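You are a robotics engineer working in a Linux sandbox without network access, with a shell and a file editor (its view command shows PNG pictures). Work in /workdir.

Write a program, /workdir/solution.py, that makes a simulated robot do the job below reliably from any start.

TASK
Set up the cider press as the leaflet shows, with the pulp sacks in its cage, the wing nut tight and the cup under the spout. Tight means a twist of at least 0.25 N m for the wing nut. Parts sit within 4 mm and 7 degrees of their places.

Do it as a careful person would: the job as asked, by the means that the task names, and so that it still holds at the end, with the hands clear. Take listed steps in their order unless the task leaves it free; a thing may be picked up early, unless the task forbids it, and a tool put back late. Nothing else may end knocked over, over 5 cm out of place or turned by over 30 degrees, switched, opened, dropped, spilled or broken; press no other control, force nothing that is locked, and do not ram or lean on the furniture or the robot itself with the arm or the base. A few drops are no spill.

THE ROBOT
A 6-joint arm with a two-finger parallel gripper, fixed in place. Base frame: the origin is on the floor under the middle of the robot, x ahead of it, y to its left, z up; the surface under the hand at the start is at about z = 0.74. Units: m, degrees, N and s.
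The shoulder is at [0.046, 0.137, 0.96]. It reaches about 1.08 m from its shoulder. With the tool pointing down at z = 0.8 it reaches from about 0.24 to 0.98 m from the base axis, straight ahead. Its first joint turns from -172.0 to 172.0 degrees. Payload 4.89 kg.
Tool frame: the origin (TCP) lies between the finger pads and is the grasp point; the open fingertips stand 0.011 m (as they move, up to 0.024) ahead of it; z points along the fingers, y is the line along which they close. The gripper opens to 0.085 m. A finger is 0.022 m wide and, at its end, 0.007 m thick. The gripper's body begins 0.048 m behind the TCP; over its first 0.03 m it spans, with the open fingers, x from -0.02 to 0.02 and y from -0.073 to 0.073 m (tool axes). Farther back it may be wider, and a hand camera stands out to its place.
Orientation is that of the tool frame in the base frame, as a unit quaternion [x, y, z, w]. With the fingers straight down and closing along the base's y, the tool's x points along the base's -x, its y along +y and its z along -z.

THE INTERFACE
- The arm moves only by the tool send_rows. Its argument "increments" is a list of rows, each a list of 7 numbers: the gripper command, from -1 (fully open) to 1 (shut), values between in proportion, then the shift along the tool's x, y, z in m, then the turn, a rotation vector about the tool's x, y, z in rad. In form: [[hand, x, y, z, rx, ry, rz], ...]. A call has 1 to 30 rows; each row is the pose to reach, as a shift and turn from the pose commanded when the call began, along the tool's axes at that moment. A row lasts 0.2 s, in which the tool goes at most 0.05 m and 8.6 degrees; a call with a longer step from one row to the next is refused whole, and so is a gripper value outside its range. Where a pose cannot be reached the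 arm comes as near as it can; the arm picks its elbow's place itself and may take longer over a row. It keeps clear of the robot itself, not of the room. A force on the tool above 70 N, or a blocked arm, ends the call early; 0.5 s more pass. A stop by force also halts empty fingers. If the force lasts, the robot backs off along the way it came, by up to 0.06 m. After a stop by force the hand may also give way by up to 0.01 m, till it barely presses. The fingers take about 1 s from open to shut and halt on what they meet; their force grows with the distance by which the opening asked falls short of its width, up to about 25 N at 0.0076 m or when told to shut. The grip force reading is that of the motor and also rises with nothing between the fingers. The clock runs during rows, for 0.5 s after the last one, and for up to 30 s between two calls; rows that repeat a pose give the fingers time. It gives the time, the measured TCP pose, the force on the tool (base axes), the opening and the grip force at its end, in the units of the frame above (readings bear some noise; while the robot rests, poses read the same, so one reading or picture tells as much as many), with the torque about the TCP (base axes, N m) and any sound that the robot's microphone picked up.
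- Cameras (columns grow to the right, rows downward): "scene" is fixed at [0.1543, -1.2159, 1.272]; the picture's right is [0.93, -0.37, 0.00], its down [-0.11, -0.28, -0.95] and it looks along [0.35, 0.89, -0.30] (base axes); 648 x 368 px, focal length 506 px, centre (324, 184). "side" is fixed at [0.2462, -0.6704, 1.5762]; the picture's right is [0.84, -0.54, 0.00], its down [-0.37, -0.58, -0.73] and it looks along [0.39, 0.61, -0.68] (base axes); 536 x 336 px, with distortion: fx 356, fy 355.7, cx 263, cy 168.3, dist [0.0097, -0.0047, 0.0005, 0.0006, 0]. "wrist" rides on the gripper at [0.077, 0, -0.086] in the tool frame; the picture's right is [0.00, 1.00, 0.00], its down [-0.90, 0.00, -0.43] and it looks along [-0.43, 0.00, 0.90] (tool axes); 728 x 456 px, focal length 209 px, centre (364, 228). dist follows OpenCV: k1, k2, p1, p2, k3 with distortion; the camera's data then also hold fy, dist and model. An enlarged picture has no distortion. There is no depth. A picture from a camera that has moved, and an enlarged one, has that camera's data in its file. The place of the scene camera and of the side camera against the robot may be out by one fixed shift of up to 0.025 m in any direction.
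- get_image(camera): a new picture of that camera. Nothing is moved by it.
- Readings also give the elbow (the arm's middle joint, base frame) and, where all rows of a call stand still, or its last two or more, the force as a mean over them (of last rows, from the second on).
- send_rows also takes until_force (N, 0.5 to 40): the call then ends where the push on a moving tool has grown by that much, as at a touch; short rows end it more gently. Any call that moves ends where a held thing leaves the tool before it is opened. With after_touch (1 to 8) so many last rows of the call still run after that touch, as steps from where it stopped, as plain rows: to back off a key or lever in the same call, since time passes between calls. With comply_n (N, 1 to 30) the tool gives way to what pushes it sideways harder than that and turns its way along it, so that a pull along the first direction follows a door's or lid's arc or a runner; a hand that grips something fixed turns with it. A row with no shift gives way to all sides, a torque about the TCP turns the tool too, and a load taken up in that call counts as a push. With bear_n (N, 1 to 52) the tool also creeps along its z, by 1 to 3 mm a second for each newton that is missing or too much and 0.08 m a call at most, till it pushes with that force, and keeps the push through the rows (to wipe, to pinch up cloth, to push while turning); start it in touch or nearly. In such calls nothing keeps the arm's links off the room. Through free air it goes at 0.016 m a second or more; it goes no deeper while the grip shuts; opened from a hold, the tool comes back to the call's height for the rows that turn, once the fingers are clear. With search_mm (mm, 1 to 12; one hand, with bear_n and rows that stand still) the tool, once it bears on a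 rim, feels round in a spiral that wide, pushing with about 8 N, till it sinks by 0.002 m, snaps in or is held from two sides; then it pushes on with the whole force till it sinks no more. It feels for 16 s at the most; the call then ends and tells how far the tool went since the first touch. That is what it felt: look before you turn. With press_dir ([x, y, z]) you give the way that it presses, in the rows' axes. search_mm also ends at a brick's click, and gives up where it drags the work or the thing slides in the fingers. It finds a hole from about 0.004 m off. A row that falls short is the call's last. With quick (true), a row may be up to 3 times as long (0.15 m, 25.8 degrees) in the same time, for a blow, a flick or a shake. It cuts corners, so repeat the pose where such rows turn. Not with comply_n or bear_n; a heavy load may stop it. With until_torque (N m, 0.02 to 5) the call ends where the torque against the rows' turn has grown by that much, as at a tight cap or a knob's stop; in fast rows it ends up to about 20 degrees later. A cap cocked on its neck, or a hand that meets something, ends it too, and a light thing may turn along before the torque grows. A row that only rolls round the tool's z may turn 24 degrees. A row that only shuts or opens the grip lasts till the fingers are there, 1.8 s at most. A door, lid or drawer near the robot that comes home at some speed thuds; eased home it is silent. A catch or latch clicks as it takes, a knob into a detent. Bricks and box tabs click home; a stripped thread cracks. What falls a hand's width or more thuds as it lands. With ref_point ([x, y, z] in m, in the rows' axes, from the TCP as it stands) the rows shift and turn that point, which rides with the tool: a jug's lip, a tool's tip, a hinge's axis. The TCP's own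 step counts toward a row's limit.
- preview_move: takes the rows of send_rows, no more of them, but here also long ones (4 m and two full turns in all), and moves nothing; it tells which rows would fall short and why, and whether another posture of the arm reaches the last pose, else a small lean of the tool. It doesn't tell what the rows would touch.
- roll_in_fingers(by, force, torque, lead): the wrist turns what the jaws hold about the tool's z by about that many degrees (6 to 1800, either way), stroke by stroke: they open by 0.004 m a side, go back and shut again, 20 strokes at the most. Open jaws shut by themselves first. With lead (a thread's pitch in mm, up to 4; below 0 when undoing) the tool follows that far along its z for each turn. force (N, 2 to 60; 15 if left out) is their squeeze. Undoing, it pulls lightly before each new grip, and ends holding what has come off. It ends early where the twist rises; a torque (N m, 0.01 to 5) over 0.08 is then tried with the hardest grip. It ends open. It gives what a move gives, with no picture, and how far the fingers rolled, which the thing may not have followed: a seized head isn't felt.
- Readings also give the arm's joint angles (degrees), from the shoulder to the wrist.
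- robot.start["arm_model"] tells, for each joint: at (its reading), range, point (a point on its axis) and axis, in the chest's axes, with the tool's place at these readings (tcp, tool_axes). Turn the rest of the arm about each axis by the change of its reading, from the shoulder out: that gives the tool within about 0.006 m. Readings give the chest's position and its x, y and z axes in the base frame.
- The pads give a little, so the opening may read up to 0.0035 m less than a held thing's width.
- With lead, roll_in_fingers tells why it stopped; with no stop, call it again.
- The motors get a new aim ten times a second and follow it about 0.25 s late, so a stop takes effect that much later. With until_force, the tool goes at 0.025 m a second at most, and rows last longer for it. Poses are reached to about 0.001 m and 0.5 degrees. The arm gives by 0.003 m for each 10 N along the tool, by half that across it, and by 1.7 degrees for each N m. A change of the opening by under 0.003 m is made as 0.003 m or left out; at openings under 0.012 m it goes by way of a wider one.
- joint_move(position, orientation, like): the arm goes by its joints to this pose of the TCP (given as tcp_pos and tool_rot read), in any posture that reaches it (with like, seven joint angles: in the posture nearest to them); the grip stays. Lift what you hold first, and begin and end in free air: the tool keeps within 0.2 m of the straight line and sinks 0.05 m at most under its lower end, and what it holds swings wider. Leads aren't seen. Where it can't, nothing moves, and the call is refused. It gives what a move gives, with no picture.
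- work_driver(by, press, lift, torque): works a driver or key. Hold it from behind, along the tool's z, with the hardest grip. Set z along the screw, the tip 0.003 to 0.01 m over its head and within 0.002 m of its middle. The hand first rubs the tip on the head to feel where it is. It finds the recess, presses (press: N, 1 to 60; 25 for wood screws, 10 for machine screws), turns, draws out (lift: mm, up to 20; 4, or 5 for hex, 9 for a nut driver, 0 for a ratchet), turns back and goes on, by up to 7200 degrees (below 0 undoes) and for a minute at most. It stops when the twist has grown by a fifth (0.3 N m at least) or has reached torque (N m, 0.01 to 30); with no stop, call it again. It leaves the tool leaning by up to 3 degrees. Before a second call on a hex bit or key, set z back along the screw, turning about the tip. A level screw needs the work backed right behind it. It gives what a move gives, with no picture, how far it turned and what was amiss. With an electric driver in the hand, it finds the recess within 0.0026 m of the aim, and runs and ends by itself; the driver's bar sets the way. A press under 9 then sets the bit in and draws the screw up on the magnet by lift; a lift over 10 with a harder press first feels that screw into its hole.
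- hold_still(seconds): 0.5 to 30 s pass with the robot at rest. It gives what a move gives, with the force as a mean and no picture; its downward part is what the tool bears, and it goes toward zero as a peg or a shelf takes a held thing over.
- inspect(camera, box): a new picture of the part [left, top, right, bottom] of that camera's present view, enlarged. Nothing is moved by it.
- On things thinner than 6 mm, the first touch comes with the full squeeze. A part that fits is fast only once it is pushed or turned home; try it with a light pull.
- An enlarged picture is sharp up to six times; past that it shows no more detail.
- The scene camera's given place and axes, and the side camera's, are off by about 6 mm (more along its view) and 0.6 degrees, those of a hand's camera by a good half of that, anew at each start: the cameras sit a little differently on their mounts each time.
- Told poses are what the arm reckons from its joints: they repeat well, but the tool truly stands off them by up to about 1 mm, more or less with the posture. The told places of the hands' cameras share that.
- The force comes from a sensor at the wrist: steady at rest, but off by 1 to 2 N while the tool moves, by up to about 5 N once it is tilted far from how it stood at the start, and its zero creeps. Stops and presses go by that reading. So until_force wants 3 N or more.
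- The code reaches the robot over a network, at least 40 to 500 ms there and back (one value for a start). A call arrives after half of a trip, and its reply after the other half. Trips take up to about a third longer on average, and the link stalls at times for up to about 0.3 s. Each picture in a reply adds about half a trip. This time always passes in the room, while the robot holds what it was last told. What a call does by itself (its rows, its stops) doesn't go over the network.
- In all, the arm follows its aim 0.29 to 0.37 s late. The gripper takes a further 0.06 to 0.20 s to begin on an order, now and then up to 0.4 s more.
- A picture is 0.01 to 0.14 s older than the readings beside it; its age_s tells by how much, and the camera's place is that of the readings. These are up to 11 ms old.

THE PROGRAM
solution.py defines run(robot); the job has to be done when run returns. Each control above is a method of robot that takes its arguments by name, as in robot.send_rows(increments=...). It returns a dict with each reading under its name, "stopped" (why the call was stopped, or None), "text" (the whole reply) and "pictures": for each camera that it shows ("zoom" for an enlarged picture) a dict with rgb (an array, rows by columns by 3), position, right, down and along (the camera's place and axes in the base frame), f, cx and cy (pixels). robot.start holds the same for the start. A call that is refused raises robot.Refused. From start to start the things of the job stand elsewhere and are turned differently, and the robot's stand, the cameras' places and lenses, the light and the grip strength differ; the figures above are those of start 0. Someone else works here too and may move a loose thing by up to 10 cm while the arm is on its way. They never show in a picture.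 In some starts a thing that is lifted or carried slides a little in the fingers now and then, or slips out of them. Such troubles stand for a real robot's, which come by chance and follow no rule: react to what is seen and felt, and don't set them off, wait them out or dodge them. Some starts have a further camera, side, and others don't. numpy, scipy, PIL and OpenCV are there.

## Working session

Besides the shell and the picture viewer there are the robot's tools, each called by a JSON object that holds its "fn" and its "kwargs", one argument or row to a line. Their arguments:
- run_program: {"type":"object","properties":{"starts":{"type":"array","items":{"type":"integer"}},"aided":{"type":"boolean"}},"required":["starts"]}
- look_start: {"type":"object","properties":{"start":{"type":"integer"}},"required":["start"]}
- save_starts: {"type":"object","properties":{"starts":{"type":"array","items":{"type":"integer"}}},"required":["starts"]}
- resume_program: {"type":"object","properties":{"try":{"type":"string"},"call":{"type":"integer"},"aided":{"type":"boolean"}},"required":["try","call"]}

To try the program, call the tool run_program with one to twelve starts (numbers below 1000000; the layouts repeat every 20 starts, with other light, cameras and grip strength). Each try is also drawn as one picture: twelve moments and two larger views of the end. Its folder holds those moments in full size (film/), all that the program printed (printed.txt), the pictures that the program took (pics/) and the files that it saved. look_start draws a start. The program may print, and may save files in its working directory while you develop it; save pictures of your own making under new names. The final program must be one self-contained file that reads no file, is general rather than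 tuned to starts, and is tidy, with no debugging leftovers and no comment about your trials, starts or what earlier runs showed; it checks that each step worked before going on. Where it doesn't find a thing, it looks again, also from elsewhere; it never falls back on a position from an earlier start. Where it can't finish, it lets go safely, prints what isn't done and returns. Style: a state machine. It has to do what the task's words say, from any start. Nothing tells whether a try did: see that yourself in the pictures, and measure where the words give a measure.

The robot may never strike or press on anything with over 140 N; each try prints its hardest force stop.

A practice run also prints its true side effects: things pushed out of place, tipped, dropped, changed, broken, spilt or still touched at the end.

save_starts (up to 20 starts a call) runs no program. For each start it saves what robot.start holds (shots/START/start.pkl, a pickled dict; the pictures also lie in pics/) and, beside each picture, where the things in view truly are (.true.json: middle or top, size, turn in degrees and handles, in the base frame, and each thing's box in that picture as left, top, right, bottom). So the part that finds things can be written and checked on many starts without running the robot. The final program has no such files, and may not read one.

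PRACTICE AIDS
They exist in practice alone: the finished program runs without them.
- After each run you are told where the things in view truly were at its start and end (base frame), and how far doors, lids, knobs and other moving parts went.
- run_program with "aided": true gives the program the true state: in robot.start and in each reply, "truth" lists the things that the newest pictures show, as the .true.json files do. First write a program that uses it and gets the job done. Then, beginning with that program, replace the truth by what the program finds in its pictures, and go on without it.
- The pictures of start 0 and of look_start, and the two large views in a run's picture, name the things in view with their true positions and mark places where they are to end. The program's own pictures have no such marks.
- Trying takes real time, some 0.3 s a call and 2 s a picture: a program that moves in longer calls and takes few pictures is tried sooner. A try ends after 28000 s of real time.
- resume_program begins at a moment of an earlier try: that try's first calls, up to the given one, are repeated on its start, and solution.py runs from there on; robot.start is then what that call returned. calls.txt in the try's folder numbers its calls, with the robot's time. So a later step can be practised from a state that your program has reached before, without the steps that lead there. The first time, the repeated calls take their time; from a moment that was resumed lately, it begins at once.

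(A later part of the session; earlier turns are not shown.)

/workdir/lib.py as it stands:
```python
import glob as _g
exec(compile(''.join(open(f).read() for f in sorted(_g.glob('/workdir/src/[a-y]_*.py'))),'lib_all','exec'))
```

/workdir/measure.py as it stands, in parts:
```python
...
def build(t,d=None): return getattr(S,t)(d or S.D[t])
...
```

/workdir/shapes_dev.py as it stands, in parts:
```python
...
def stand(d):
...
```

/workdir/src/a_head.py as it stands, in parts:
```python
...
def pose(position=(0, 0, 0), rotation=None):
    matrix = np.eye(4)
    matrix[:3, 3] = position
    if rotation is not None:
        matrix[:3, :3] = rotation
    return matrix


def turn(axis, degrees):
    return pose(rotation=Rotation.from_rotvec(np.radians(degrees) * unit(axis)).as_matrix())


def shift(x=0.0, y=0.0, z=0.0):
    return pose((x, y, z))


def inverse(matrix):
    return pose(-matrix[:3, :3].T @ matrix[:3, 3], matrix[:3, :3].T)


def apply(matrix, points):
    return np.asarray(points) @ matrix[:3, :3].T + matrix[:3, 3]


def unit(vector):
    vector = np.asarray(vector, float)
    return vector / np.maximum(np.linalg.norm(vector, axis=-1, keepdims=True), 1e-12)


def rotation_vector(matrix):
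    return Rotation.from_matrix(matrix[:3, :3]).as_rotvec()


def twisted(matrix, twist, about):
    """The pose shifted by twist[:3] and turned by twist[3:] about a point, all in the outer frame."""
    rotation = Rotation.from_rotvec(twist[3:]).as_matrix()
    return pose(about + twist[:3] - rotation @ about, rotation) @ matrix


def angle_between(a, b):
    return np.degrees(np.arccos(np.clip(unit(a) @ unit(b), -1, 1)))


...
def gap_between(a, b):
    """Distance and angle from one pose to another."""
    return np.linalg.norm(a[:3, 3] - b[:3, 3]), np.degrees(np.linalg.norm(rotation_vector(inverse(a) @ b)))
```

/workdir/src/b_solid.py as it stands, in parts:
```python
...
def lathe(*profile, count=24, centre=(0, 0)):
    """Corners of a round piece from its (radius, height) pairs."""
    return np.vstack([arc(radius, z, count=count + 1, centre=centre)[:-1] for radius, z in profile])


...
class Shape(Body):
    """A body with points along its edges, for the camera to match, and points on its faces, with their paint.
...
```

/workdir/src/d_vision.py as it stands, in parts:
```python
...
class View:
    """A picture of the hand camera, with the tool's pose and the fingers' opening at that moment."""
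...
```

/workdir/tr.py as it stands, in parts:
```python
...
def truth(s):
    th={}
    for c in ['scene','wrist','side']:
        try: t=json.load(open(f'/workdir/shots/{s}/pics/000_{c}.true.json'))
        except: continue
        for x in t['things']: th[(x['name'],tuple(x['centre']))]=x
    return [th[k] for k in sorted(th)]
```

View /workdir/v/a.png

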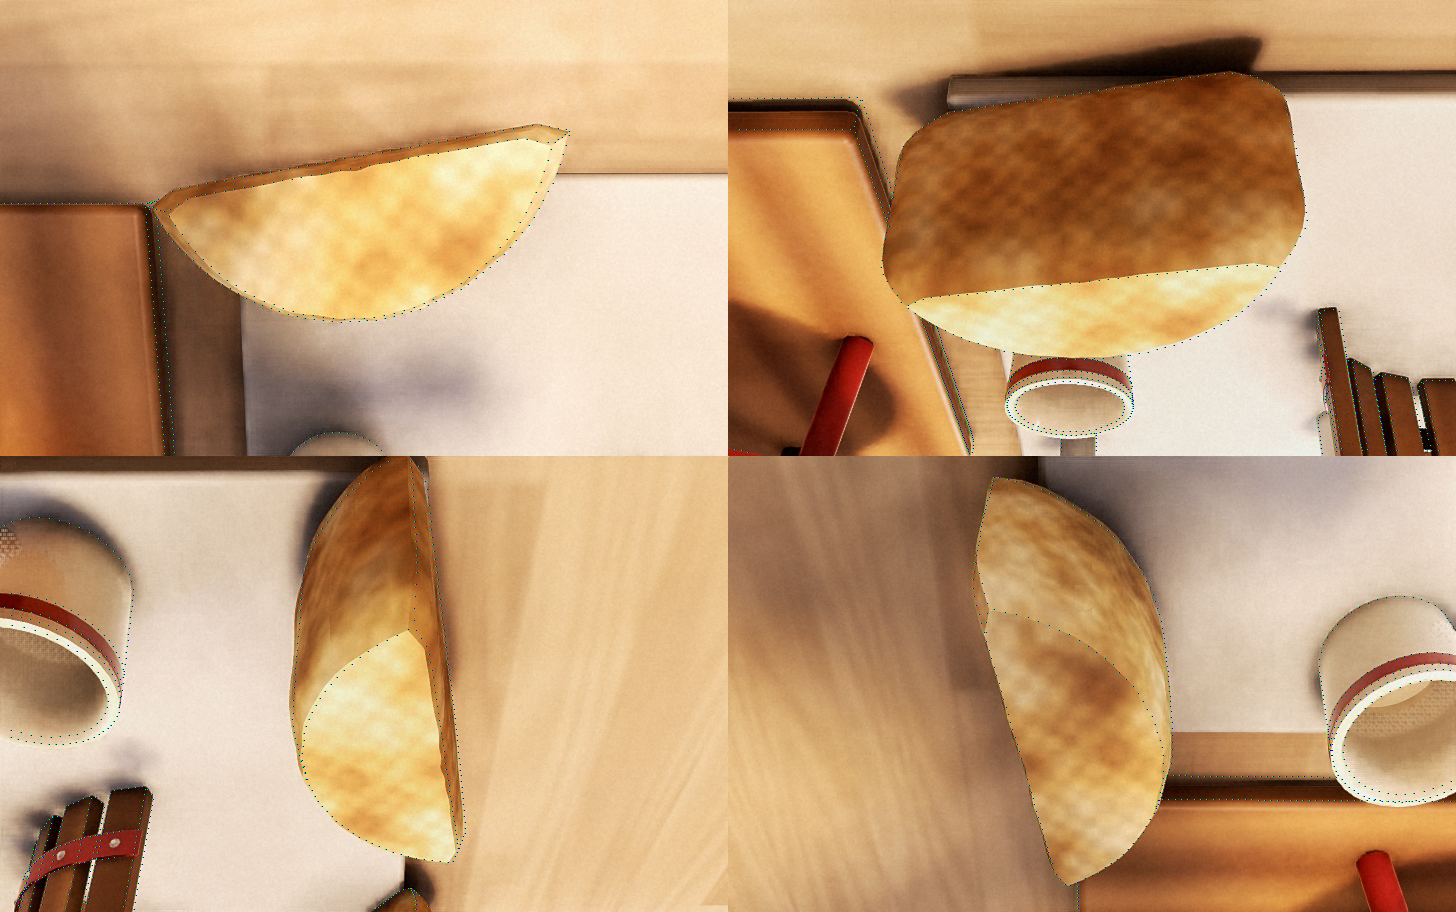

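```bash
cd /workdir; df -h /workdir | tail -1; cat > src/c_models.py <<'EOF'


def band(radius, z, start=0, end=360, count=25):
    """A mark that runs round an upright wall."""
    line = arc(radius, z, start, end, count)
    return [(line[i:i + 2], unit((line[i] + line[i + 1]) * (1, 1, 0))) for i in range(count - 1)]


def bore(radius, top, bottom=0, centre=(0, 0)):
    return [(arc(radius, top, centre=centre), Z), (arc(radius, bottom, centre=centre), -Z)]


def stand_shape():
    """Origin on the table under the spindle, x away from the spout."""
    pieces = [(box((-162.5, 97.5), (-99.7, 99.7), (0, 15.3)), 'wood'),
              (lathe((87.7, 86), (87.7, 91.7), count=48), 'red'),
              (lathe((5.8, 91.7), (5.8, 242.5), (4, 247)), 'steel'),
              (rod((-86, 0, 89), (-114, 0, 84), 4.5), None), (rod((-112, 0, 86), (-114, 0, 72), 4.5), None)]
    for start in np.arange(0, 360, 22.5):
        wall = [arc(87.7, z, start, start + 22.5, 4) for z in (91.7, 109.8)]
        pieces.append((np.vstack(wall + [arc(84.6, z, start, start + 22.5, 2) for z in (91.7, 109.8)]), None))
    for angle in (0, 120, -120):
        pieces.append((apply(turn(Z, angle), rod((80, 0, 15), (62, 0, 86), 7)), None))
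    marks = [(arc(87.7, 109.8, count=49), Z), (arc(84.1, 109.8, count=49), Z),
             (arc(28.5, 15.4, count=37, centre=(-129.4, 0)), Z), (arc(4, 91.8, count=13, centre=(-79.1, 0)), Z)]
    return Shape(pieces, marks, cut=lambda p: (abs(p[:, 2] - 91.7) < 0.1) & (np.hypot(p[:, 0], p[:, 1]) > 84))


def wheel_shape(radius, thickness, hub, height, paint, grooves=0):
    marks = bore(6.7, height) + [(arc(hub + 0.1, thickness + 0.1), Z)]
    for index in range(grooves):
        marks.append((apply(turn(Z, 360 * index / grooves), [(19, 0, thickness), (61, 0, thickness)]), Z))
    return Shape([(lathe((radius, 0), (radius, thickness), count=48), paint),
                  (lathe((hub, thickness), (hub, height)), paint)], marks, cut=within(6.7))


def within(radius):
    return lambda points: np.hypot(points[:, 0], points[:, 1]) < radius


def cage_shape(eye_top):
    """Origin on the cage's axis; the slats stand on the +x side."""
    slat = box((66, 73.6), (-8, 8), (0, 100))
    pieces = [(apply(turn(Z, angle), slat), 'brown') for angle in range(-80, 81, 20)]
    marks = [mark for z in (25, 37, 78.7, 90.3) for mark in band(75.5, z, -82, 82, 41)]
    for y in (-86.8, 86.8):
        pieces.append((lathe((7.7, eye_top - 10.3), (7.7, eye_top), centre=(0, y), count=20), 'red'))
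        marks += bore(3.8, eye_top, eye_top - 10.3, centre=(0, y))
    return Shape(pieces, marks, cut=lambda p: np.hypot(p[:, 0], abs(p[:, 1]) - 86.8) < 3.8, pitch=3)


def sack_shape():
    section = np.vstack([arc(59.5, 0, -73, 73, 13, centre=(1.2, 0)), [(15.7, 49, 0), (15.7, -49, 0)]])
    core = np.array([37, 0, 0])
    layers = [(0.865, 0), (0.99, 11), (1, 35), (0.99, 59), (0.865, 70)]
    return Shape([(np.vstack([(section - core) * scale + core + (0, 0, z) for scale, z in layers]), 'sack')])


def plank_shape():
    marks = [(arc(13.1, 14.2, -86, 86, 13), Z), (arc(13.1, 0, -86, 86, 13), -Z)]
    return Shape([(np.vstack([arc(63.4, z, -88.7, 88.7) for z in (0, 14.2)]), 'wood'),
                  (box((28.6, 55.8), (-6.8, 6.8), (14.2, 30)), 'wood')], marks, cut=within(13.1))


def nut_shape():
    wing = [(x, y, z) for x in (-2.9, 2.9) for y, z in ((14, 4.7), (40.6, 13.6), (40.6, 28), (38, 31.5), (25.5, 31.5),
                                                        (14, 21.6))]
    return Shape([(lathe((15.8, 0), (15.8, 22)), 'brass'), (np.array(wing), 'brass'),
                  (np.array(wing) * (1, -1, 1), 'brass')], bore(6.5, 22), cut=within(6.5))


SHAPES = {
    'stand': stand_shape(),
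    'disc': wheel_shape(64.4, 7.8, 13.8, 23.8, 'wood', grooves=12),
    'sleeve': Shape([(lathe((10.9, 0), (10.9, 84)), 'steel')], bore(6.6, 84), cut=within(6.6), pitch=2),
    'low half': cage_shape(36),
    'high half': cage_shape(90),
    'pin': Shape([(lathe((2.9, 0), (2.9, 68.5), count=16), 'steel'),
                  (lathe((6.7, 68.5), (6.7, 91.4), count=20), 'black')], pitch=1.5),
    'sack': sack_shape(),
    'plank': plank_shape(),
    'block': Shape([(box((-44.7, 44.7), (-12.8, 12.8), (0, 25.8)), 'brown')]),
    'plate': wheel_shape(41.8, 6.7, 15.6, 21.8, 'red'),
    'nut': nut_shape(),
    'cup': Shape([(lathe((22.1, 0), (25.4, 47.5)), 'cream')],
                 [(arc(22.1, 47.5), Z)] + band(25, 38) + band(25.4, 44), cut=lambda p: within(22)(p) & (p[:, 2] > 1)),
    'holder': Shape([(lathe((9.9, 0), (9.9, 36)), 'steel')], bore(4.3, 36), cut=within(4.3), pitch=2),
    'peg': Shape([(lathe((5.5, 0), (5.5, 22)), 'steel')], pitch=2),
}
EOF
cat > src/e_arm.py <<'EOF'


# ---------------------------------------------------------------------------------------------------------------
# The arm
# ---------------------------------------------------------------------------------------------------------------

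WIDEST = 0.085
TOOL_DOWN = turn(Y, 180)


class Kinematics:
    """Joint angles and link positions of the arm, in the posture that it starts in."""

    def __init__(self, start):
        model = start['arm_model']
        joints = [0, 1, 3, 4, 5, 6]
        points, axes = np.array(model['point'])[joints], np.array(model['axis'])[joints]
        self.base = np.array(start['chest position']) + points[0]
        self.upper, self.fore = (np.linalg.norm(np.cross(points[i + 1] - points[i], axes[1])) for i in (1, 2))
        self.link = np.linalg.norm(np.cross(points[4] - points[5], axes[5]))
        self.hand = np.linalg.norm(np.cross(model['tcp'] - points[4], axes[4]))
        self.offsets = (points[1:5] - points[0]) @ axes[1]
        self.limits = np.array(model['range'])[joints] + (5, -5)
        self.limits[2, 0], self.limits[4] = 16, (22, 158)

    def _frames(self, position, direction):
        """The wrist's centre, the direction of the arm's plane, its normal, and the last link before the wrist."""
        wrist = position - self.hand * direction - self.base
        sine = np.clip(self.offsets[3] / max(np.hypot(*wrist[:2]), 1e-6), -1, 1)
        heading = np.arctan2(wrist[1], wrist[0]) - np.arcsin(sine)
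        normal = np.array([-np.sin(heading), np.cos(heading), 0])
        return wrist, heading, normal, unit(np.cross(direction, normal))

    def solve(self, tool):
        """The six joint angles at a pose of the tool, or None where it is out of reach."""
        wrist, heading, normal, link = self._frames(tool[:3, 3], tool[:3, 2])
        outward = np.cross(normal, Z)
        out, up = (wrist - self.link * link) @ outward, (wrist - self.link * link)[2]
        cosine = (out ** 2 + up ** 2 - self.upper ** 2 - self.fore ** 2) / (2 * self.upper * self.fore)
        if abs(cosine) >= 1:
            return None
        elbow = np.arccos(cosine)
        shoulder = np.arctan2(out, up) - np.arctan2(self.fore * np.sin(elbow), self.upper + self.fore * cosine)
        angles = np.degrees([heading, shoulder, elbow, shoulder + elbow + np.arctan2(link[2], link @ outward),
                             np.arccos(np.clip(tool[:3, 2] @ normal, -1, 1)),
                             np.arctan2(link @ tool[:3, 1], -link @ tool[:3, 0])])
        return angles if np.all((angles > self.limits[:, 0]) & (angles < self.limits[:, 1])) else None

    def roll(self, tool):
        link = self._frames(tool[:3, 3], tool[:3, 2])[3]
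        return np.degrees(np.arctan2(link @ tool[:3, 1], -link @ tool[:3, 0]))

    def rolled(self, position, direction, roll):
        """The tool's pose with its last joint at the given angle."""
        link = self._frames(position, direction)[3]
        return pose(position, np.column_stack([-link, np.cross(link, direction), direction])) @ turn(Z, roll)

    def spheres(self, tool, angles):
        """Centres of balls of 55 mm radius that cover the forearm and the wrist."""
        wrist, _, normal, link = self._frames(tool[:3, 3], tool[:3, 2])
        lean = np.radians(angles[1])
        elbow = self.upper * (np.cross(normal, Z) * np.sin(lean) + Z * np.cos(lean)) + self.offsets[1] * normal
        bend = wrist - self.link * link
        end = bend + (self.offsets[2] - self.offsets[3]) * normal
        return self.base + np.vstack([np.linspace(elbow, end, 12), np.linspace(end - 0.02 * normal, bend, 4),
                                      np.linspace(bend - 0.02 * link, wrist + 0.02 * link, 5),
                                      [wrist - 0.02 * tool[:3, 2], wrist + 0.03 * tool[:3, 2]]])

    def between(self, start, end, step=0.04, angle=7.0):
        """Poses along a straight line, with the last joint turning the way that its range allows."""
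        rolls = self.roll(start), self.roll(end)
        swing = angle_between(start[:3, 2], end[:3, 2])
        count = int(max(np.linalg.norm(end[:3, 3] - start[:3, 3]) / step, (swing + abs(rolls[1] - rolls[0])) / angle))
        return [self.rolled(start[:3, 3] + share * (end[:3, 3] - start[:3, 3]),
                            unit(start[:3, 2] + share * (end[:3, 2] - start[:3, 2])),
                            rolls[0] + share * (rolls[1] - rolls[0]))
                for share in np.linspace(0, 1, count + 2)[1:]]


def straight(start, end, step=0.04, angle=7.0):
    """Poses along the shortest way from one pose to another."""
    distance, swing = gap_between(start, end)
    twist = np.r_[end[:3, 3] - start[:3, 3], rotation_vector(end @ inverse(start))]
    count = int(max(distance / step, swing / angle)) + 1
    return [twisted(start, twist * (index + 1) / count, start[:3, 3]) for index in range(count)]


class Arm:
    """Sends poses of the tool as rows, and keeps the latest readings."""

    def __init__(self, robot):
        self.robot = robot
        self.kinematics = Kinematics(robot.start)
        self.asked_opening = WIDEST
        self.mount = CAMERA_MOUNT
        self.read(robot.start)

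    def read(self, reply):
        self.reply = reply
        self.tool = pose(reply['tcp_pos'], Rotation.from_quat(reply['tool_rot']).as_matrix())
        self.opening, self.force = reply['finger_gap'], np.array(reply['force'])
        return reply['stopped']

    def rows(self, path):
        command = float(np.clip(1 - 2 * self.asked_opening / WIDEST, -1, 1))
        steps = [inverse(self.tool) @ tool for tool in path]
        return [[command] + np.r_[step[:3, 3], rotation_vector(step)].tolist() for step in steps]

    def follow(self, path, **options):
        """Runs through the poses and tells why the arm stopped early, if it did."""
        path = list(path)
        while path:
            dense, last = [], self.tool
            while path and len(dense) < 24 and np.all(np.array(gap_between(self.tool, path[0])) < (9, 165)):
                dense += straight(last, path[0], 0.048, 8.3)
                last = path.pop(0)
            path = dense[30:] + path
            stopped = self.read(self.robot.send_rows(increments=self.rows(dense[:30]), **options))
            if stopped:
                return stopped
        return None

    def move(self, tool, step=0.04, **options):
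        return self.follow(straight(self.tool, tool, step), **options)

    def set_opening(self, opening):
        self.asked_opening = opening
        self.read(self.robot.send_rows(increments=self.rows([self.tool])))

    def wait(self, seconds=0.5):
        self.read(self.robot.hold_still(seconds=seconds))

    def picture(self, points=None):
        """A picture of the hand camera, enlarged round the points."""
        whole = self.robot.start['pictures']['wrist']
        size = np.array(whole['rgb'].shape[1::-1])
        if points is not None:
            local = apply(inverse(self.tool @ self.mount), points)
            pixels = whole['f'] * local[:, :2] / np.maximum(local[:, 2:], 0.01) + (whole['cx'], whole['cy'])
            pixels = np.clip(pixels, 0, size)
            span = size * max(np.max(np.ptp(pixels, axis=0) / size), 1 / 6)
            if span[0] < 0.9 * size[0]:
                corner = np.clip((pixels.min(0) + pixels.max(0) - span) / 2, 0, size - span)
                reply = self.robot.inspect(camera='wrist', box=np.r_[corner, corner + span].round().tolist())
                return View(reply['pictures']['zoom'], self.opening, self.mount)
        return View(self.robot.get_image(camera='wrist')['pictures']['wrist'], self.opening, self.mount)


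def viewpoint(target, distance, lean, bearing, yaw):
    """The tool's pose for looking at a target along a line that leans from the vertical toward a bearing."""
    sight = turn(Z, bearing) @ turn(Y, -lean) @ turn(Z, yaw - bearing) @ TOOL_DOWN
    tool = sight @ turn(Y, 6)
    return shift(*(target - distance * sight[:3, 2] - tool[:3, :3] @ CAMERA_MOUNT[:3, 3])) @ tool
EOF
cat > build.py <<'EOF'
import glob,sys
main=sys.argv[1:] or ['src/z_main.py']
open('solution.py','w').write(''.join(open(f).read() for f in sorted(glob.glob('src/[a-y]_*.py'))+main))
EOF
mkdir -p dev; cat > dev/survey.py <<'EOF'

def run(robot):
    import json, time
    t0=time.time()
    arm = Arm(robot); K=arm.kinematics
    def go(T):
        assert K.solve(T) is not None, T
        s=arm.follow(K.between(arm.tool,T))
        if s or gap_between(arm.tool,T)[0]>.01: print(s, arm.reply['text'])
    go(shift(*arm.tool[:2,3],1.15)@TOOL_DOWN)
    go(shift(.70,.07,1.22)@TOOL_DOWN)
    arm.picture()
    st=[x for x in arm.reply.get('truth') or robot.start['truth'] if 'stand' in x['name']]
    st=st[0]; O=np.array([st['centre'][0]+.0325,st['centre'][1],.74])
    for lean,bearing,yaw in [(0,0,0),(35,0,0),(35,90,90),(5,0,150),(30,-70,-90)]:
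        go(viewpoint(O+[-.01,0,.12],.37,lean,bearing,yaw)); arm.picture(O+box((-.17,.11),(-.11,.11),(0,.13)))
    for side in (-1,1):
        C=O+[-.07,side*.33,.02]
        for lean,bearing,yaw in [(22,0,-90),(18,120,-90),(18,-120,-90)]:
            T=viewpoint(C,.5,lean,bearing,yaw)
            if K.solve(T) is None: T=viewpoint(C,.5,lean,bearing/2,yaw); print('half')
            go(T); arm.picture(C+box((-.28,.28),(-.22,.22),(0,)))
    print(K.solve(arm.tool).round(1),arm.reply['joint angles'],round(time.time()-t0))
    if abs(O[0]-.7825)<.002 and O[1]>.1:
        print(robot.preview_move(increments=arm.rows([shift(.3,.1,.8)@TOOL_DOWN,shift(1.2,.1,.8)@TOOL_DOWN])))
        print(robot.preview_move(increments=arm.rows([shift(.5,.1,.9)@TOOL_DOWN]))['text'])
EOF
python3 build.py dev/survey.py; python3 -c "
from lib import *
import pickle,tri,time
K=Kinematics(pickle.load(open('shots/3/start.pkl','rb'))); print(K.upper,K.fore,K.link,K.hand,K.offsets,K.base)
for n in ['st0','st3','st4','st7','st8']:
    p=tri.L(n); T=pose(p['tcp'],Rotation.from_quat(p['rot']).as_matrix()); print(K.solve(T).round(1),p['q'], gap_between(T,K.rolled(T[:3,3],T[:3,2],K.roll(T))))
for O in ([.7825,.145,.74],[.7825,-.005,.74],[.6325,0,.74]):
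    O=np.array(O)
    print([K.solve(viewpoint(O+[-.01,0,.12],.37,*a)) is not None for a in [(0,0,0),(35,0,0),(35,90,90),(5,0,150),(30,-70,-90)]],[[K.solve(viewpoint(O+[-.07,side*.33,.02],.5,l,b*k,y)) is not None for k in (1,.5)] for side in(-1,1) for l,b,y in [(22,0,-90),(18,120,-90),(18,-120,-90)]])
"
```

```text
/dev/vda        252G  1.6G   80G   2% /
0.4250311365817804 0.39201527007548886 0.09994413832485027 0.24209959571371864 [0.13802692 0.00695032 0.00703656 0.13404144] [ 6.01e-02 -3.00e-04  9.60e-01]
[ 1.1 13.7 75.1 85.4 89.8  1.5] [1.0, 13.7, 0.0, 75.1, 85.4, 89.8, 1.5] (np.float64(0.0), np.float64(1.9969861912566333e-16))
[ -26.6   12.    86.2   82.7   62.7 -120.4] [-26.6, 12.0, 0.0, 86.3, 82.9, 62.7, -120.4] (np.float64(0.0), np.float64(3.4777547979875512e-15))
[   1.4    8.4   83.2   95.1   90.5 -168.6] [1.4, 8.4, 0.0, 83.2, 95.1, 90.5, -168.6] (np.float64(0.0), np.float64(1.0298825852123667e-15))
[ 26.1  30.1  61.2  76.2 117.7 119.7] [26.1, 30.1, 0.0, 61.3, 76.2, 117.8, 119.7] (np.float64(0.0), np.float64(1.8558288430555812e-14))
[  4.5 -30.  157.1 178.1  93.7   2.9] [4.5, -30.0, 0.0, 157.1, 178.2, 93.7, 2.9] (np.float64(0.0), np.float64(2.0258798410930083e-15))
[False, True, True, True, True] [[True, True], [False, True], [True, True], [True, True], [True, True], [False, True]]
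[False, True, True, True, True] [[True, True], [False, False], [False, True], [True, True], [True, True], [False, True]]
[True, True, True, True, True] [[True, True], [False, True], [True, True], [True, True], [True, True], [True, True]]
```

```bash
cd /workdir; python3 - <<'EOF'
s=open('src/e_arm.py').read()
s=s[:s.index("\n\ndef viewpoint(")]
s+='''

def viewpoints(target, distance, lean, bearing, yaw):
    """Poses of the tool, best first, for looking at a target along a line that leans toward a bearing."""
    sight = turn(Z, bearing) @ turn(Y, -lean) @ turn(Z, yaw - bearing) @ TOOL_DOWN
    outward = np.cross(target, Z)
    for scale, (extra, pitch) in itertools.product((1, 0.85, 0.7), ((0, 6), (10, 0), (20, 0))):
        tool = turn(outward, extra) @ sight @ turn(Y, pitch)
        eye = target - scale * distance * sight[:3, 2]
        yield shift(*(eye - tool[:3, :3] @ CAMERA_MOUNT[:3, 3])) @ tool
'''
open('src/e_arm.py','w').write(s)
s=open('dev/survey.py').read()
s=s.replace("[(0,0,0),(35,0,0),(35,90,90),(5,0,150),(30,-70,-90)]","[(8,0,0),(38,0,0),(35,80,90),(8,0,150),(30,-70,-90)]")
s=s.replace("go(viewpoint(O+[-.01,0,.12],.37,lean,bearing,yaw))","go(viewpoint(O+[-.01,0,.12],.38,lean,bearing,yaw))")
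s=s.replace("[(22,0,-90),(18,120,-90),(18,-120,-90)]","[(25,0,-90),(18,80,-90),(18,-80,-90)]")
s=s.replace("            if K.solve(T) is None: T=viewpoint(C,.5,lean,bearing/2,yaw); print('half')\n","")
s=s.replace("    def go(T)","    def viewpoint(*a): return next(T for T in viewpoints(*a) if K.solve(T) is not None)\n    def go(T)")
open('dev/survey.py','w').write(s)
EOF
python3 build.py dev/survey.py; python3 -c "
from lib import *
import pickle
K=Kinematics(pickle.load(open('shots/3/start.pkl','rb')))
def f(*a): return next((i,T[2,3].round(2)) for i,T in enumerate(viewpoints(*a)) if K.solve(T) is not None)
for O in ([.7825,.145,.74],[.7825,-.005,.74],[.6325,0,.74]):
    O=np.array(O)
    print(*[f(O+[-.01,0,.12],.38,*a) for a in [(8,0,0),(38,0,0),(35,80,90),(8,0,150),(30,-70,-90)]],*[f(O+[-.07,side*.33,.02],.5,l,b,y) for side in(-1,1) for l,b,y in [(25,0,-90),(18,80,-90),(18,-80,-90)]])
" | sed 's/np.float64//g'
```

```text
(0, (1.15)) (0, (1.13)) (0, (1.13)) (0, (1.14)) (0, (1.14)) (0, (1.13)) (0, (1.13)) (0, (1.17)) (0, (1.13)) (0, (1.13)) (2, (1.16))
(0, (1.15)) (0, (1.13)) (0, (1.13)) (0, (1.14)) (0, (1.14)) (0, (1.13)) (4, (1.06)) (0, (1.17)) (0, (1.13)) (0, (1.13)) (0, (1.17))
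(0, (1.15)) (0, (1.13)) (0, (1.13)) (0, (1.14)) (0, (1.14)) (0, (1.13)) (0, (1.13)) (0, (1.17)) (0, (1.13)) (0, (1.13)) (0, (1.17))
```

{"fn": "run_program", "kwargs": {
  "starts": [0,1,5,15],
  "aided": true
}}

```text
start 0: the program ran to its end; ended at 45 s after 26 calls; force stops 0; side effects: none; picture: runs/006_start0/film.png
truly, at the start (base frame, m): cider press stand middle [0.661, 0.045, 0.863], turned -91.0 degrees; drain disc middle [0.755, -0.161, 0.764], turned -90.0 degrees; spindle sleeve middle [0.707, 0.276, 0.794], turned 112.0 degrees; low eyed cage half middle [0.754, 0.404, 0.802], turned -87.0 degrees; high eyed cage half middle [0.637, 0.398, 0.802], turned -87.0 degrees; cage pin middle [0.794, 0.224, 0.798], turned -87.0 degrees; apple pulp sack middle [0.448, 0.426, 0.78], turned 3.0 degrees; half moon plank middle [0.613, -0.162, 0.767], turned -90.0 degrees; pressing block middle [0.534, -0.162, 0.765], turned 0.0 degrees; cage pin middle [0.744, 0.221, 0.798], turned -87.0 degrees; apple pulp sack middle [0.435, 0.212, 0.763], turned -65.0 degrees; half moon plank middle [0.613, -0.328, 0.767], turned -90.0 degrees; pressing block middle [0.486, -0.294, 0.76], turned -36.0 degrees; thrust plate middle [0.772, -0.427, 0.759], turned -54.0 degrees; cider cup middle [0.633, 0.236, 0.776], turned 19.0 degrees; wing nut middle [0.68, -0.381, 0.768], turned 91.0 degrees
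truly, at the end (base frame, m): cider press stand middle [0.661, 0.045, 0.863], turned -91.0 degrees; drain disc middle [0.755, -0.161, 0.764], turned -90.0 degrees; spindle sleeve middle [0.707, 0.276, 0.794], turned 112.0 degrees; low eyed cage half middle [0.754, 0.404, 0.802], turned -87.0 degrees; high eyed cage half middle [0.637, 0.398, 0.802], turned -87.0 degrees; cage pin middle [0.794, 0.224, 0.798], turned -87.0 degrees; apple pulp sack middle [0.448, 0.426, 0.78], turned 3.0 degrees; half moon plank middle [0.613, -0.162, 0.767], turned -90.0 degrees; pressing block middle [0.534, -0.162, 0.765], turned 0.0 degrees; cage pin middle [0.744, 0.221, 0.798], turned -87.0 degrees; apple pulp sack middle [0.435, 0.212, 0.763], turned -65.0 degrees; half moon plank middle [0.613, -0.328, 0.767], turned -90.0 degrees; pressing block middle [0.486, -0.294, 0.76], turned -36.0 degrees; thrust plate middle [0.772, -0.427, 0.759], turned -54.0 degrees; cider cup middle [0.633, 0.236, 0.776], turned 19.0 degrees; wing nut middle [0.68, -0.381, 0.768], turned 91.0 degrees
[ 31.7  31.1  46.3  73.8 101.4 121.5] [31.7, 31.1, 0.0, 46.2, 73.7, 101.4, 121.6] 50

start 1: the program ran to its end; ended at 48 s after 28 calls; force stops 0; side effects: none; picture: runs/006_start1/film.png
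truly, at the start (base frame, m): cider press stand middle [0.75, 0.145, 0.863], turned -90.0 degrees; drain disc middle [0.855, -0.06, 0.764], turned -90.0 degrees; spindle sleeve middle [0.749, 0.381, 0.794], turned 107.0 degrees; low eyed cage half middle [0.869, 0.49, 0.802], turned -90.0 degrees; high eyed cage half middle [0.73, 0.549, 0.802], turned 64.0 degrees; cage pin middle [0.9, 0.308, 0.798], turned -90.0 degrees; apple pulp sack middle [0.567, 0.45, 0.775], turned 75.0 degrees; half moon plank middle [0.714, -0.062, 0.767], turned -90.0 degrees; pressing block middle [0.634, -0.062, 0.765], turned 0.0 degrees; cage pin middle [0.85, 0.308, 0.798], turned -90.0 degrees; apple pulp sack middle [0.647, 0.373, 0.787], turned -90.0 degrees; half moon plank middle [0.69, -0.283, 0.767], turned 103.0 degrees; pressing block middle [0.557, -0.279, 0.753], turned 137.0 degrees; thrust plate middle [0.886, -0.282, 0.763], turned 180.0 degrees; cider cup middle [0.733, 0.293, 0.776], turned -47.0 degrees; wing nut middle [0.79, -0.23, 0.768], turned -90.0 degrees
truly, at the end (base frame, m): cider press stand middle [0.75, 0.145, 0.863], turned -90.0 degrees; drain disc middle [0.855, -0.06, 0.764], turned -90.0 degrees; spindle sleeve middle [0.749, 0.381, 0.794], turned 107.0 degrees; low eyed cage half middle [0.869, 0.49, 0.802], turned -90.0 degrees; high eyed cage half middle [0.73, 0.549, 0.802], turned 64.0 degrees; cage pin middle [0.9, 0.308, 0.798], turned -90.0 degrees; apple pulp sack middle [0.567, 0.45, 0.775], turned 75.0 degrees; half moon plank middle [0.714, -0.062, 0.767], turned -90.0 degrees; pressing block middle [0.634, -0.062, 0.765], turned 0.0 degrees; cage pin middle [0.85, 0.308, 0.798], turned -90.0 degrees; apple pulp sack middle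 [0.647, 0.373, 0.787], turned -90.0 degrees; half moon plank middle [0.69, -0.283, 0.767], turned 103.0 degrees; pressing block middle [0.557, -0.279, 0.753], turned 137.0 degrees; thrust plate middle [0.886, -0.282, 0.763], turned 180.0 degrees; cider cup middle [0.733, 0.293, 0.776], turned -47.0 degrees; wing nut middle [0.79, -0.23, 0.768], turned -90.0 degrees
 "row 1, 2 (row 1: the arm would meet the robot's body; short by 0.004 m and 1.0 degrees; no clear posture reaches the last pose from here)", 'truth': [{'name': 'cider press stand', 'centre': [0.75, 0.145, 0.863], 'size': [0.2, 0.26, 0.247], 'yaw': -90.0, 'tilt': 0, 'foot_top_z': [0.74, 0.987]}, {'name': 'drain disc', 'centre': [0.855, -0.06, 0.764], 'size': [0.129, 0.129, 0.024], 'yaw': -90.0, 'tilt': 0, 'foot_top_z': [0.752, 0.776]}, {'name': 'spindle sleeve', 'centre': [0.749, 0.381, 0.794], 'size': [0.022, 0.022, 0.084], 'yaw': 107.0, 'tilt': 0, 'foot_top_z': [0.752, 0.836]}, {'name': 'low eyed cage half', 'centre': [0.869, 0.49, 0.802], 'size': [0.19, 0.084, 0.1], 'yaw': -90.0, 'tilt': 0, 'foot_top_z': [0.752, 0.852]}, {'name': 'high eyed cage half', 'centre': [0.73, 0.549, 0.802], 'size': [0.19, 0.084, 0.1], 'yaw': 64.0, 'tilt': 0, 'foot_top_z': [0.752, 0.852]}, {'name': 'cage pin', 'centre': [0.9, 0.308, 0.798], 'size': [0.014, 0.014, 0.092], 'yaw': -90.0, 'tilt': 2, 'foot_top_z': [0.752, 0.844]}, {'name': 'apple pulp sack', 'centre': [0.567, 0.45, 0.775], 'size': [0.113, 0.046, 0.07], 'yaw': 75.0, 'tilt': 0, 'foot_top_z': [0.74, 0.81]}, {'name': 'half moon plank', 'centre': [0.714, -0.062, 0.767], 'size': [0.127, 0.063, 0.03], 'yaw': -90.0, 'tilt': 0, 'foot_top_z': [0.752, 0.782]}, {'name': 'pressing block', 'centre': [0.634, -0.062, 0.765], 'size': [0.026, 0.09, 0.026], 'yaw': 0.0, 'tilt': 0, 'foot_top_z':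 [0.752, 0.778]}, {'name': 'cage pin', 'centre': [0.85, 0.308, 0.798], 'size': [0.014, 0.014, 0.092], 'yaw': -90.0, 'tilt': 2, 'foot_top_z': [0.752, 0.844]}, {'name': 'apple pulp sack', 'centre': [0.647, 0.373, 0.787], 'size': [0.113, 0.046, 0.07], 'yaw': -90.0, 'tilt': 0, 'foot_top_z': [0.752, 0.822]}, {'name': 'half moon plank', 'centre': [0.69, -0.283, 0.767], 'size': [0.127, 0.063, 0.03], 'yaw': 103.0, 'tilt': 0, 'foot_top_z': [0.752, 0.782]}, {'name': 'pressing block', 'centre': [0.557, -0.279, 0.753], 'size': [0.026, 0.09, 0.026], 'yaw': 137.0, 'tilt': 0, 'foot_top_z': [0.74, 0.766]}, {'name': 'thrust plate', 'centre': [0.886, -0.282, 0.763], 'size': [0.084, 0.08, 0.022], 'yaw': 180.0, 'tilt': 0, 'foot_top_z': [0.752, 0.774]}, {'name': 'cider cup', 'centre': [0.733, 0.293, 0.776], 'size': [0.052, 0.049, 0.048], 'yaw': -47.0, 'tilt': 0, 'foot_top_z': [0.752, 0.8]}, {'name': 'wing nut', 'centre': [0.79, -0.23, 0.768], 'size': [0.083, 0.032, 0.032], 'yaw': -90.0, 'tilt': 0, 'foot_top_z': [0.752, 0.784]}], 'pictures': {}}
every row is in reach

start 5: the program ran to its end; ended at 52 s after 26 calls; force stops 0; side effects: none; picture: runs/006_start5/film.png
truly, at the start (base frame, m): cider press stand middle [0.6, 0.095, 0.863], turned -90.0 degrees; drain disc middle [0.703, -0.132, 0.764], turned -168.0 degrees; spindle sleeve middle [0.698, 0.344, 0.794], turned -1.0 degrees; low eyed cage half middle [0.725, 0.499, 0.802], turned 107.0 degrees; high eyed cage half middle [0.588, 0.439, 0.802], turned -85.0 degrees; cage pin middle [0.751, 0.271, 0.798], turned -85.0 degrees; apple pulp sack middle [0.41, 0.427, 0.782], turned -29.0 degrees; half moon plank middle [0.564, -0.112, 0.767], turned -90.0 degrees; pressing block middle [0.484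, -0.112, 0.765], turned 0.0 degrees; cage pin middle [0.701, 0.267, 0.798], turned -85.0 degrees; apple pulp sack middle [0.387, 0.329, 0.763], turned 57.0 degrees; half moon plank middle [0.564, -0.278, 0.767], turned -90.0 degrees; pressing block middle [0.471, -0.359, 0.764], turned -153.0 degrees; thrust plate middle [0.722, -0.373, 0.759], turned -112.0 degrees; cider cup middle [0.582, 0.265, 0.776], turned -123.0 degrees; wing nut middle [0.64, -0.28, 0.768], turned -90.0 degrees
truly, at the end (base frame, m): cider press stand middle [0.6, 0.095, 0.863], turned -90.0 degrees; drain disc middle [0.703, -0.132, 0.764], turned -168.0 degrees; spindle sleeve middle [0.698, 0.344, 0.794], turned -1.0 degrees; low eyed cage half middle [0.725, 0.499, 0.802], turned 107.0 degrees; high eyed cage half middle [0.588, 0.439, 0.802], turned -85.0 degrees; cage pin middle [0.751, 0.271, 0.798], turned -85.0 degrees; apple pulp sack middle [0.41, 0.427, 0.782], turned -29.0 degrees; half moon plank middle [0.564, -0.112, 0.767], turned -90.0 degrees; pressing block middle [0.484, -0.112, 0.765], turned 0.0 degrees; cage pin middle [0.701, 0.267, 0.798], turned -85.0 degrees; apple pulp sack middle [0.387, 0.329, 0.763], turned 57.0 degrees; half moon plank middle [0.564, -0.278, 0.767], turned -90.0 degrees; pressing block middle [0.471, -0.359, 0.764], turned -153.0 degrees; thrust plate middle [0.722, -0.373, 0.759], turned -112.0 degrees; cider cup middle [0.582, 0.265, 0.776], turned -123.0 degrees; wing nut middle [0.64, -0.28, 0.768], turned -90.0 degrees
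[ 38.   30.   47.8  73.2 101.3 128.3] [38.0, 30.0, 0.0, 47.7, 73.1, 101.3, 128.3] 57

start 15: the program ran to its end; ended at 48 s after 26 calls; force stops 0; side effects: none; picture: runs/006_start15/film.png
truly, at the start (base frame, m): cider press stand middle [0.7, 0.145, 0.863], turned -90.0 degrees; drain disc middle [0.805, -0.06, 0.764], turned -90.0 degrees; spindle sleeve middle [0.774, 0.364, 0.794], turned -79.0 degrees; low eyed cage half middle [0.81, 0.505, 0.802], turned -88.0 degrees; high eyed cage half middle [0.693, 0.501, 0.802], turned -88.0 degrees; cage pin middle [0.847, 0.324, 0.798], turned -88.0 degrees; apple pulp sack middle [0.567, 0.567, 0.787], turned -164.0 degrees; half moon plank middle [0.664, -0.062, 0.767], turned -90.0 degrees; pressing block middle [0.584, -0.062, 0.765], turned 0.0 degrees; cage pin middle [0.797, 0.323, 0.798], turned -88.0 degrees; apple pulp sack middle [0.577, 0.356, 0.787], turned 116.0 degrees; half moon plank middle [0.664, -0.228, 0.767], turned -90.0 degrees; pressing block middle [0.568, -0.172, 0.765], turned 65.0 degrees; thrust plate middle [0.838, -0.239, 0.763], turned 5.0 degrees; cider cup middle [0.694, 0.308, 0.776], turned 18.0 degrees; wing nut middle [0.74, -0.23, 0.768], turned -90.0 degrees
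truly, at the end (base frame, m): cider press stand middle [0.7, 0.145, 0.863], turned -90.0 degrees; drain disc middle [0.805, -0.06, 0.764], turned -90.0 degrees; spindle sleeve middle [0.774, 0.364, 0.794], turned -79.0 degrees; low eyed cage half middle [0.81, 0.505, 0.802], turned -88.0 degrees; high eyed cage half middle [0.693, 0.501, 0.802], turned -88.0 degrees; cage pin middle [0.847, 0.324, 0.798], turned -88.0 degrees; apple pulp sack middle [0.567, 0.567, 0.787], turned -164.0 degrees; half moon plank middle [0.664, -0.062, 0.767], turned -90.0 degrees; pressing block middle [0.584, -0.062, 0.765], turned 0.0 degrees; cage pin middle [0.797, 0.323, 0.798], turned -88.0 degrees; apple pulp sack middle [0.577, 0.356, 0.787], turned 116.0 degrees; half moon plank middle [0.664, -0.228, 0.767], turned -90.0 degrees; pressing block middle [0.568, -0.172, 0.765], turned 65.0 degrees; thrust plate middle [0.838, -0.239, 0.763], turned 5.0 degrees; cider cup middle [0.694, 0.308, 0.776], turned 18.0 degrees; wing nut middle [0.74, -0.23, 0.768], turned -90.0 degrees
[ 37.5  40.9  36.2  88.6 106.4 128.7] [37.5, 40.9, 0.0, 36.1, 88.5, 106.4, 128.8] 52
```

```bash
ls /workdir/runs
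```

```text
002_start4
003_start4
004_start4
005_start3
006_start0
006_start1
006_start15
006_start5
```

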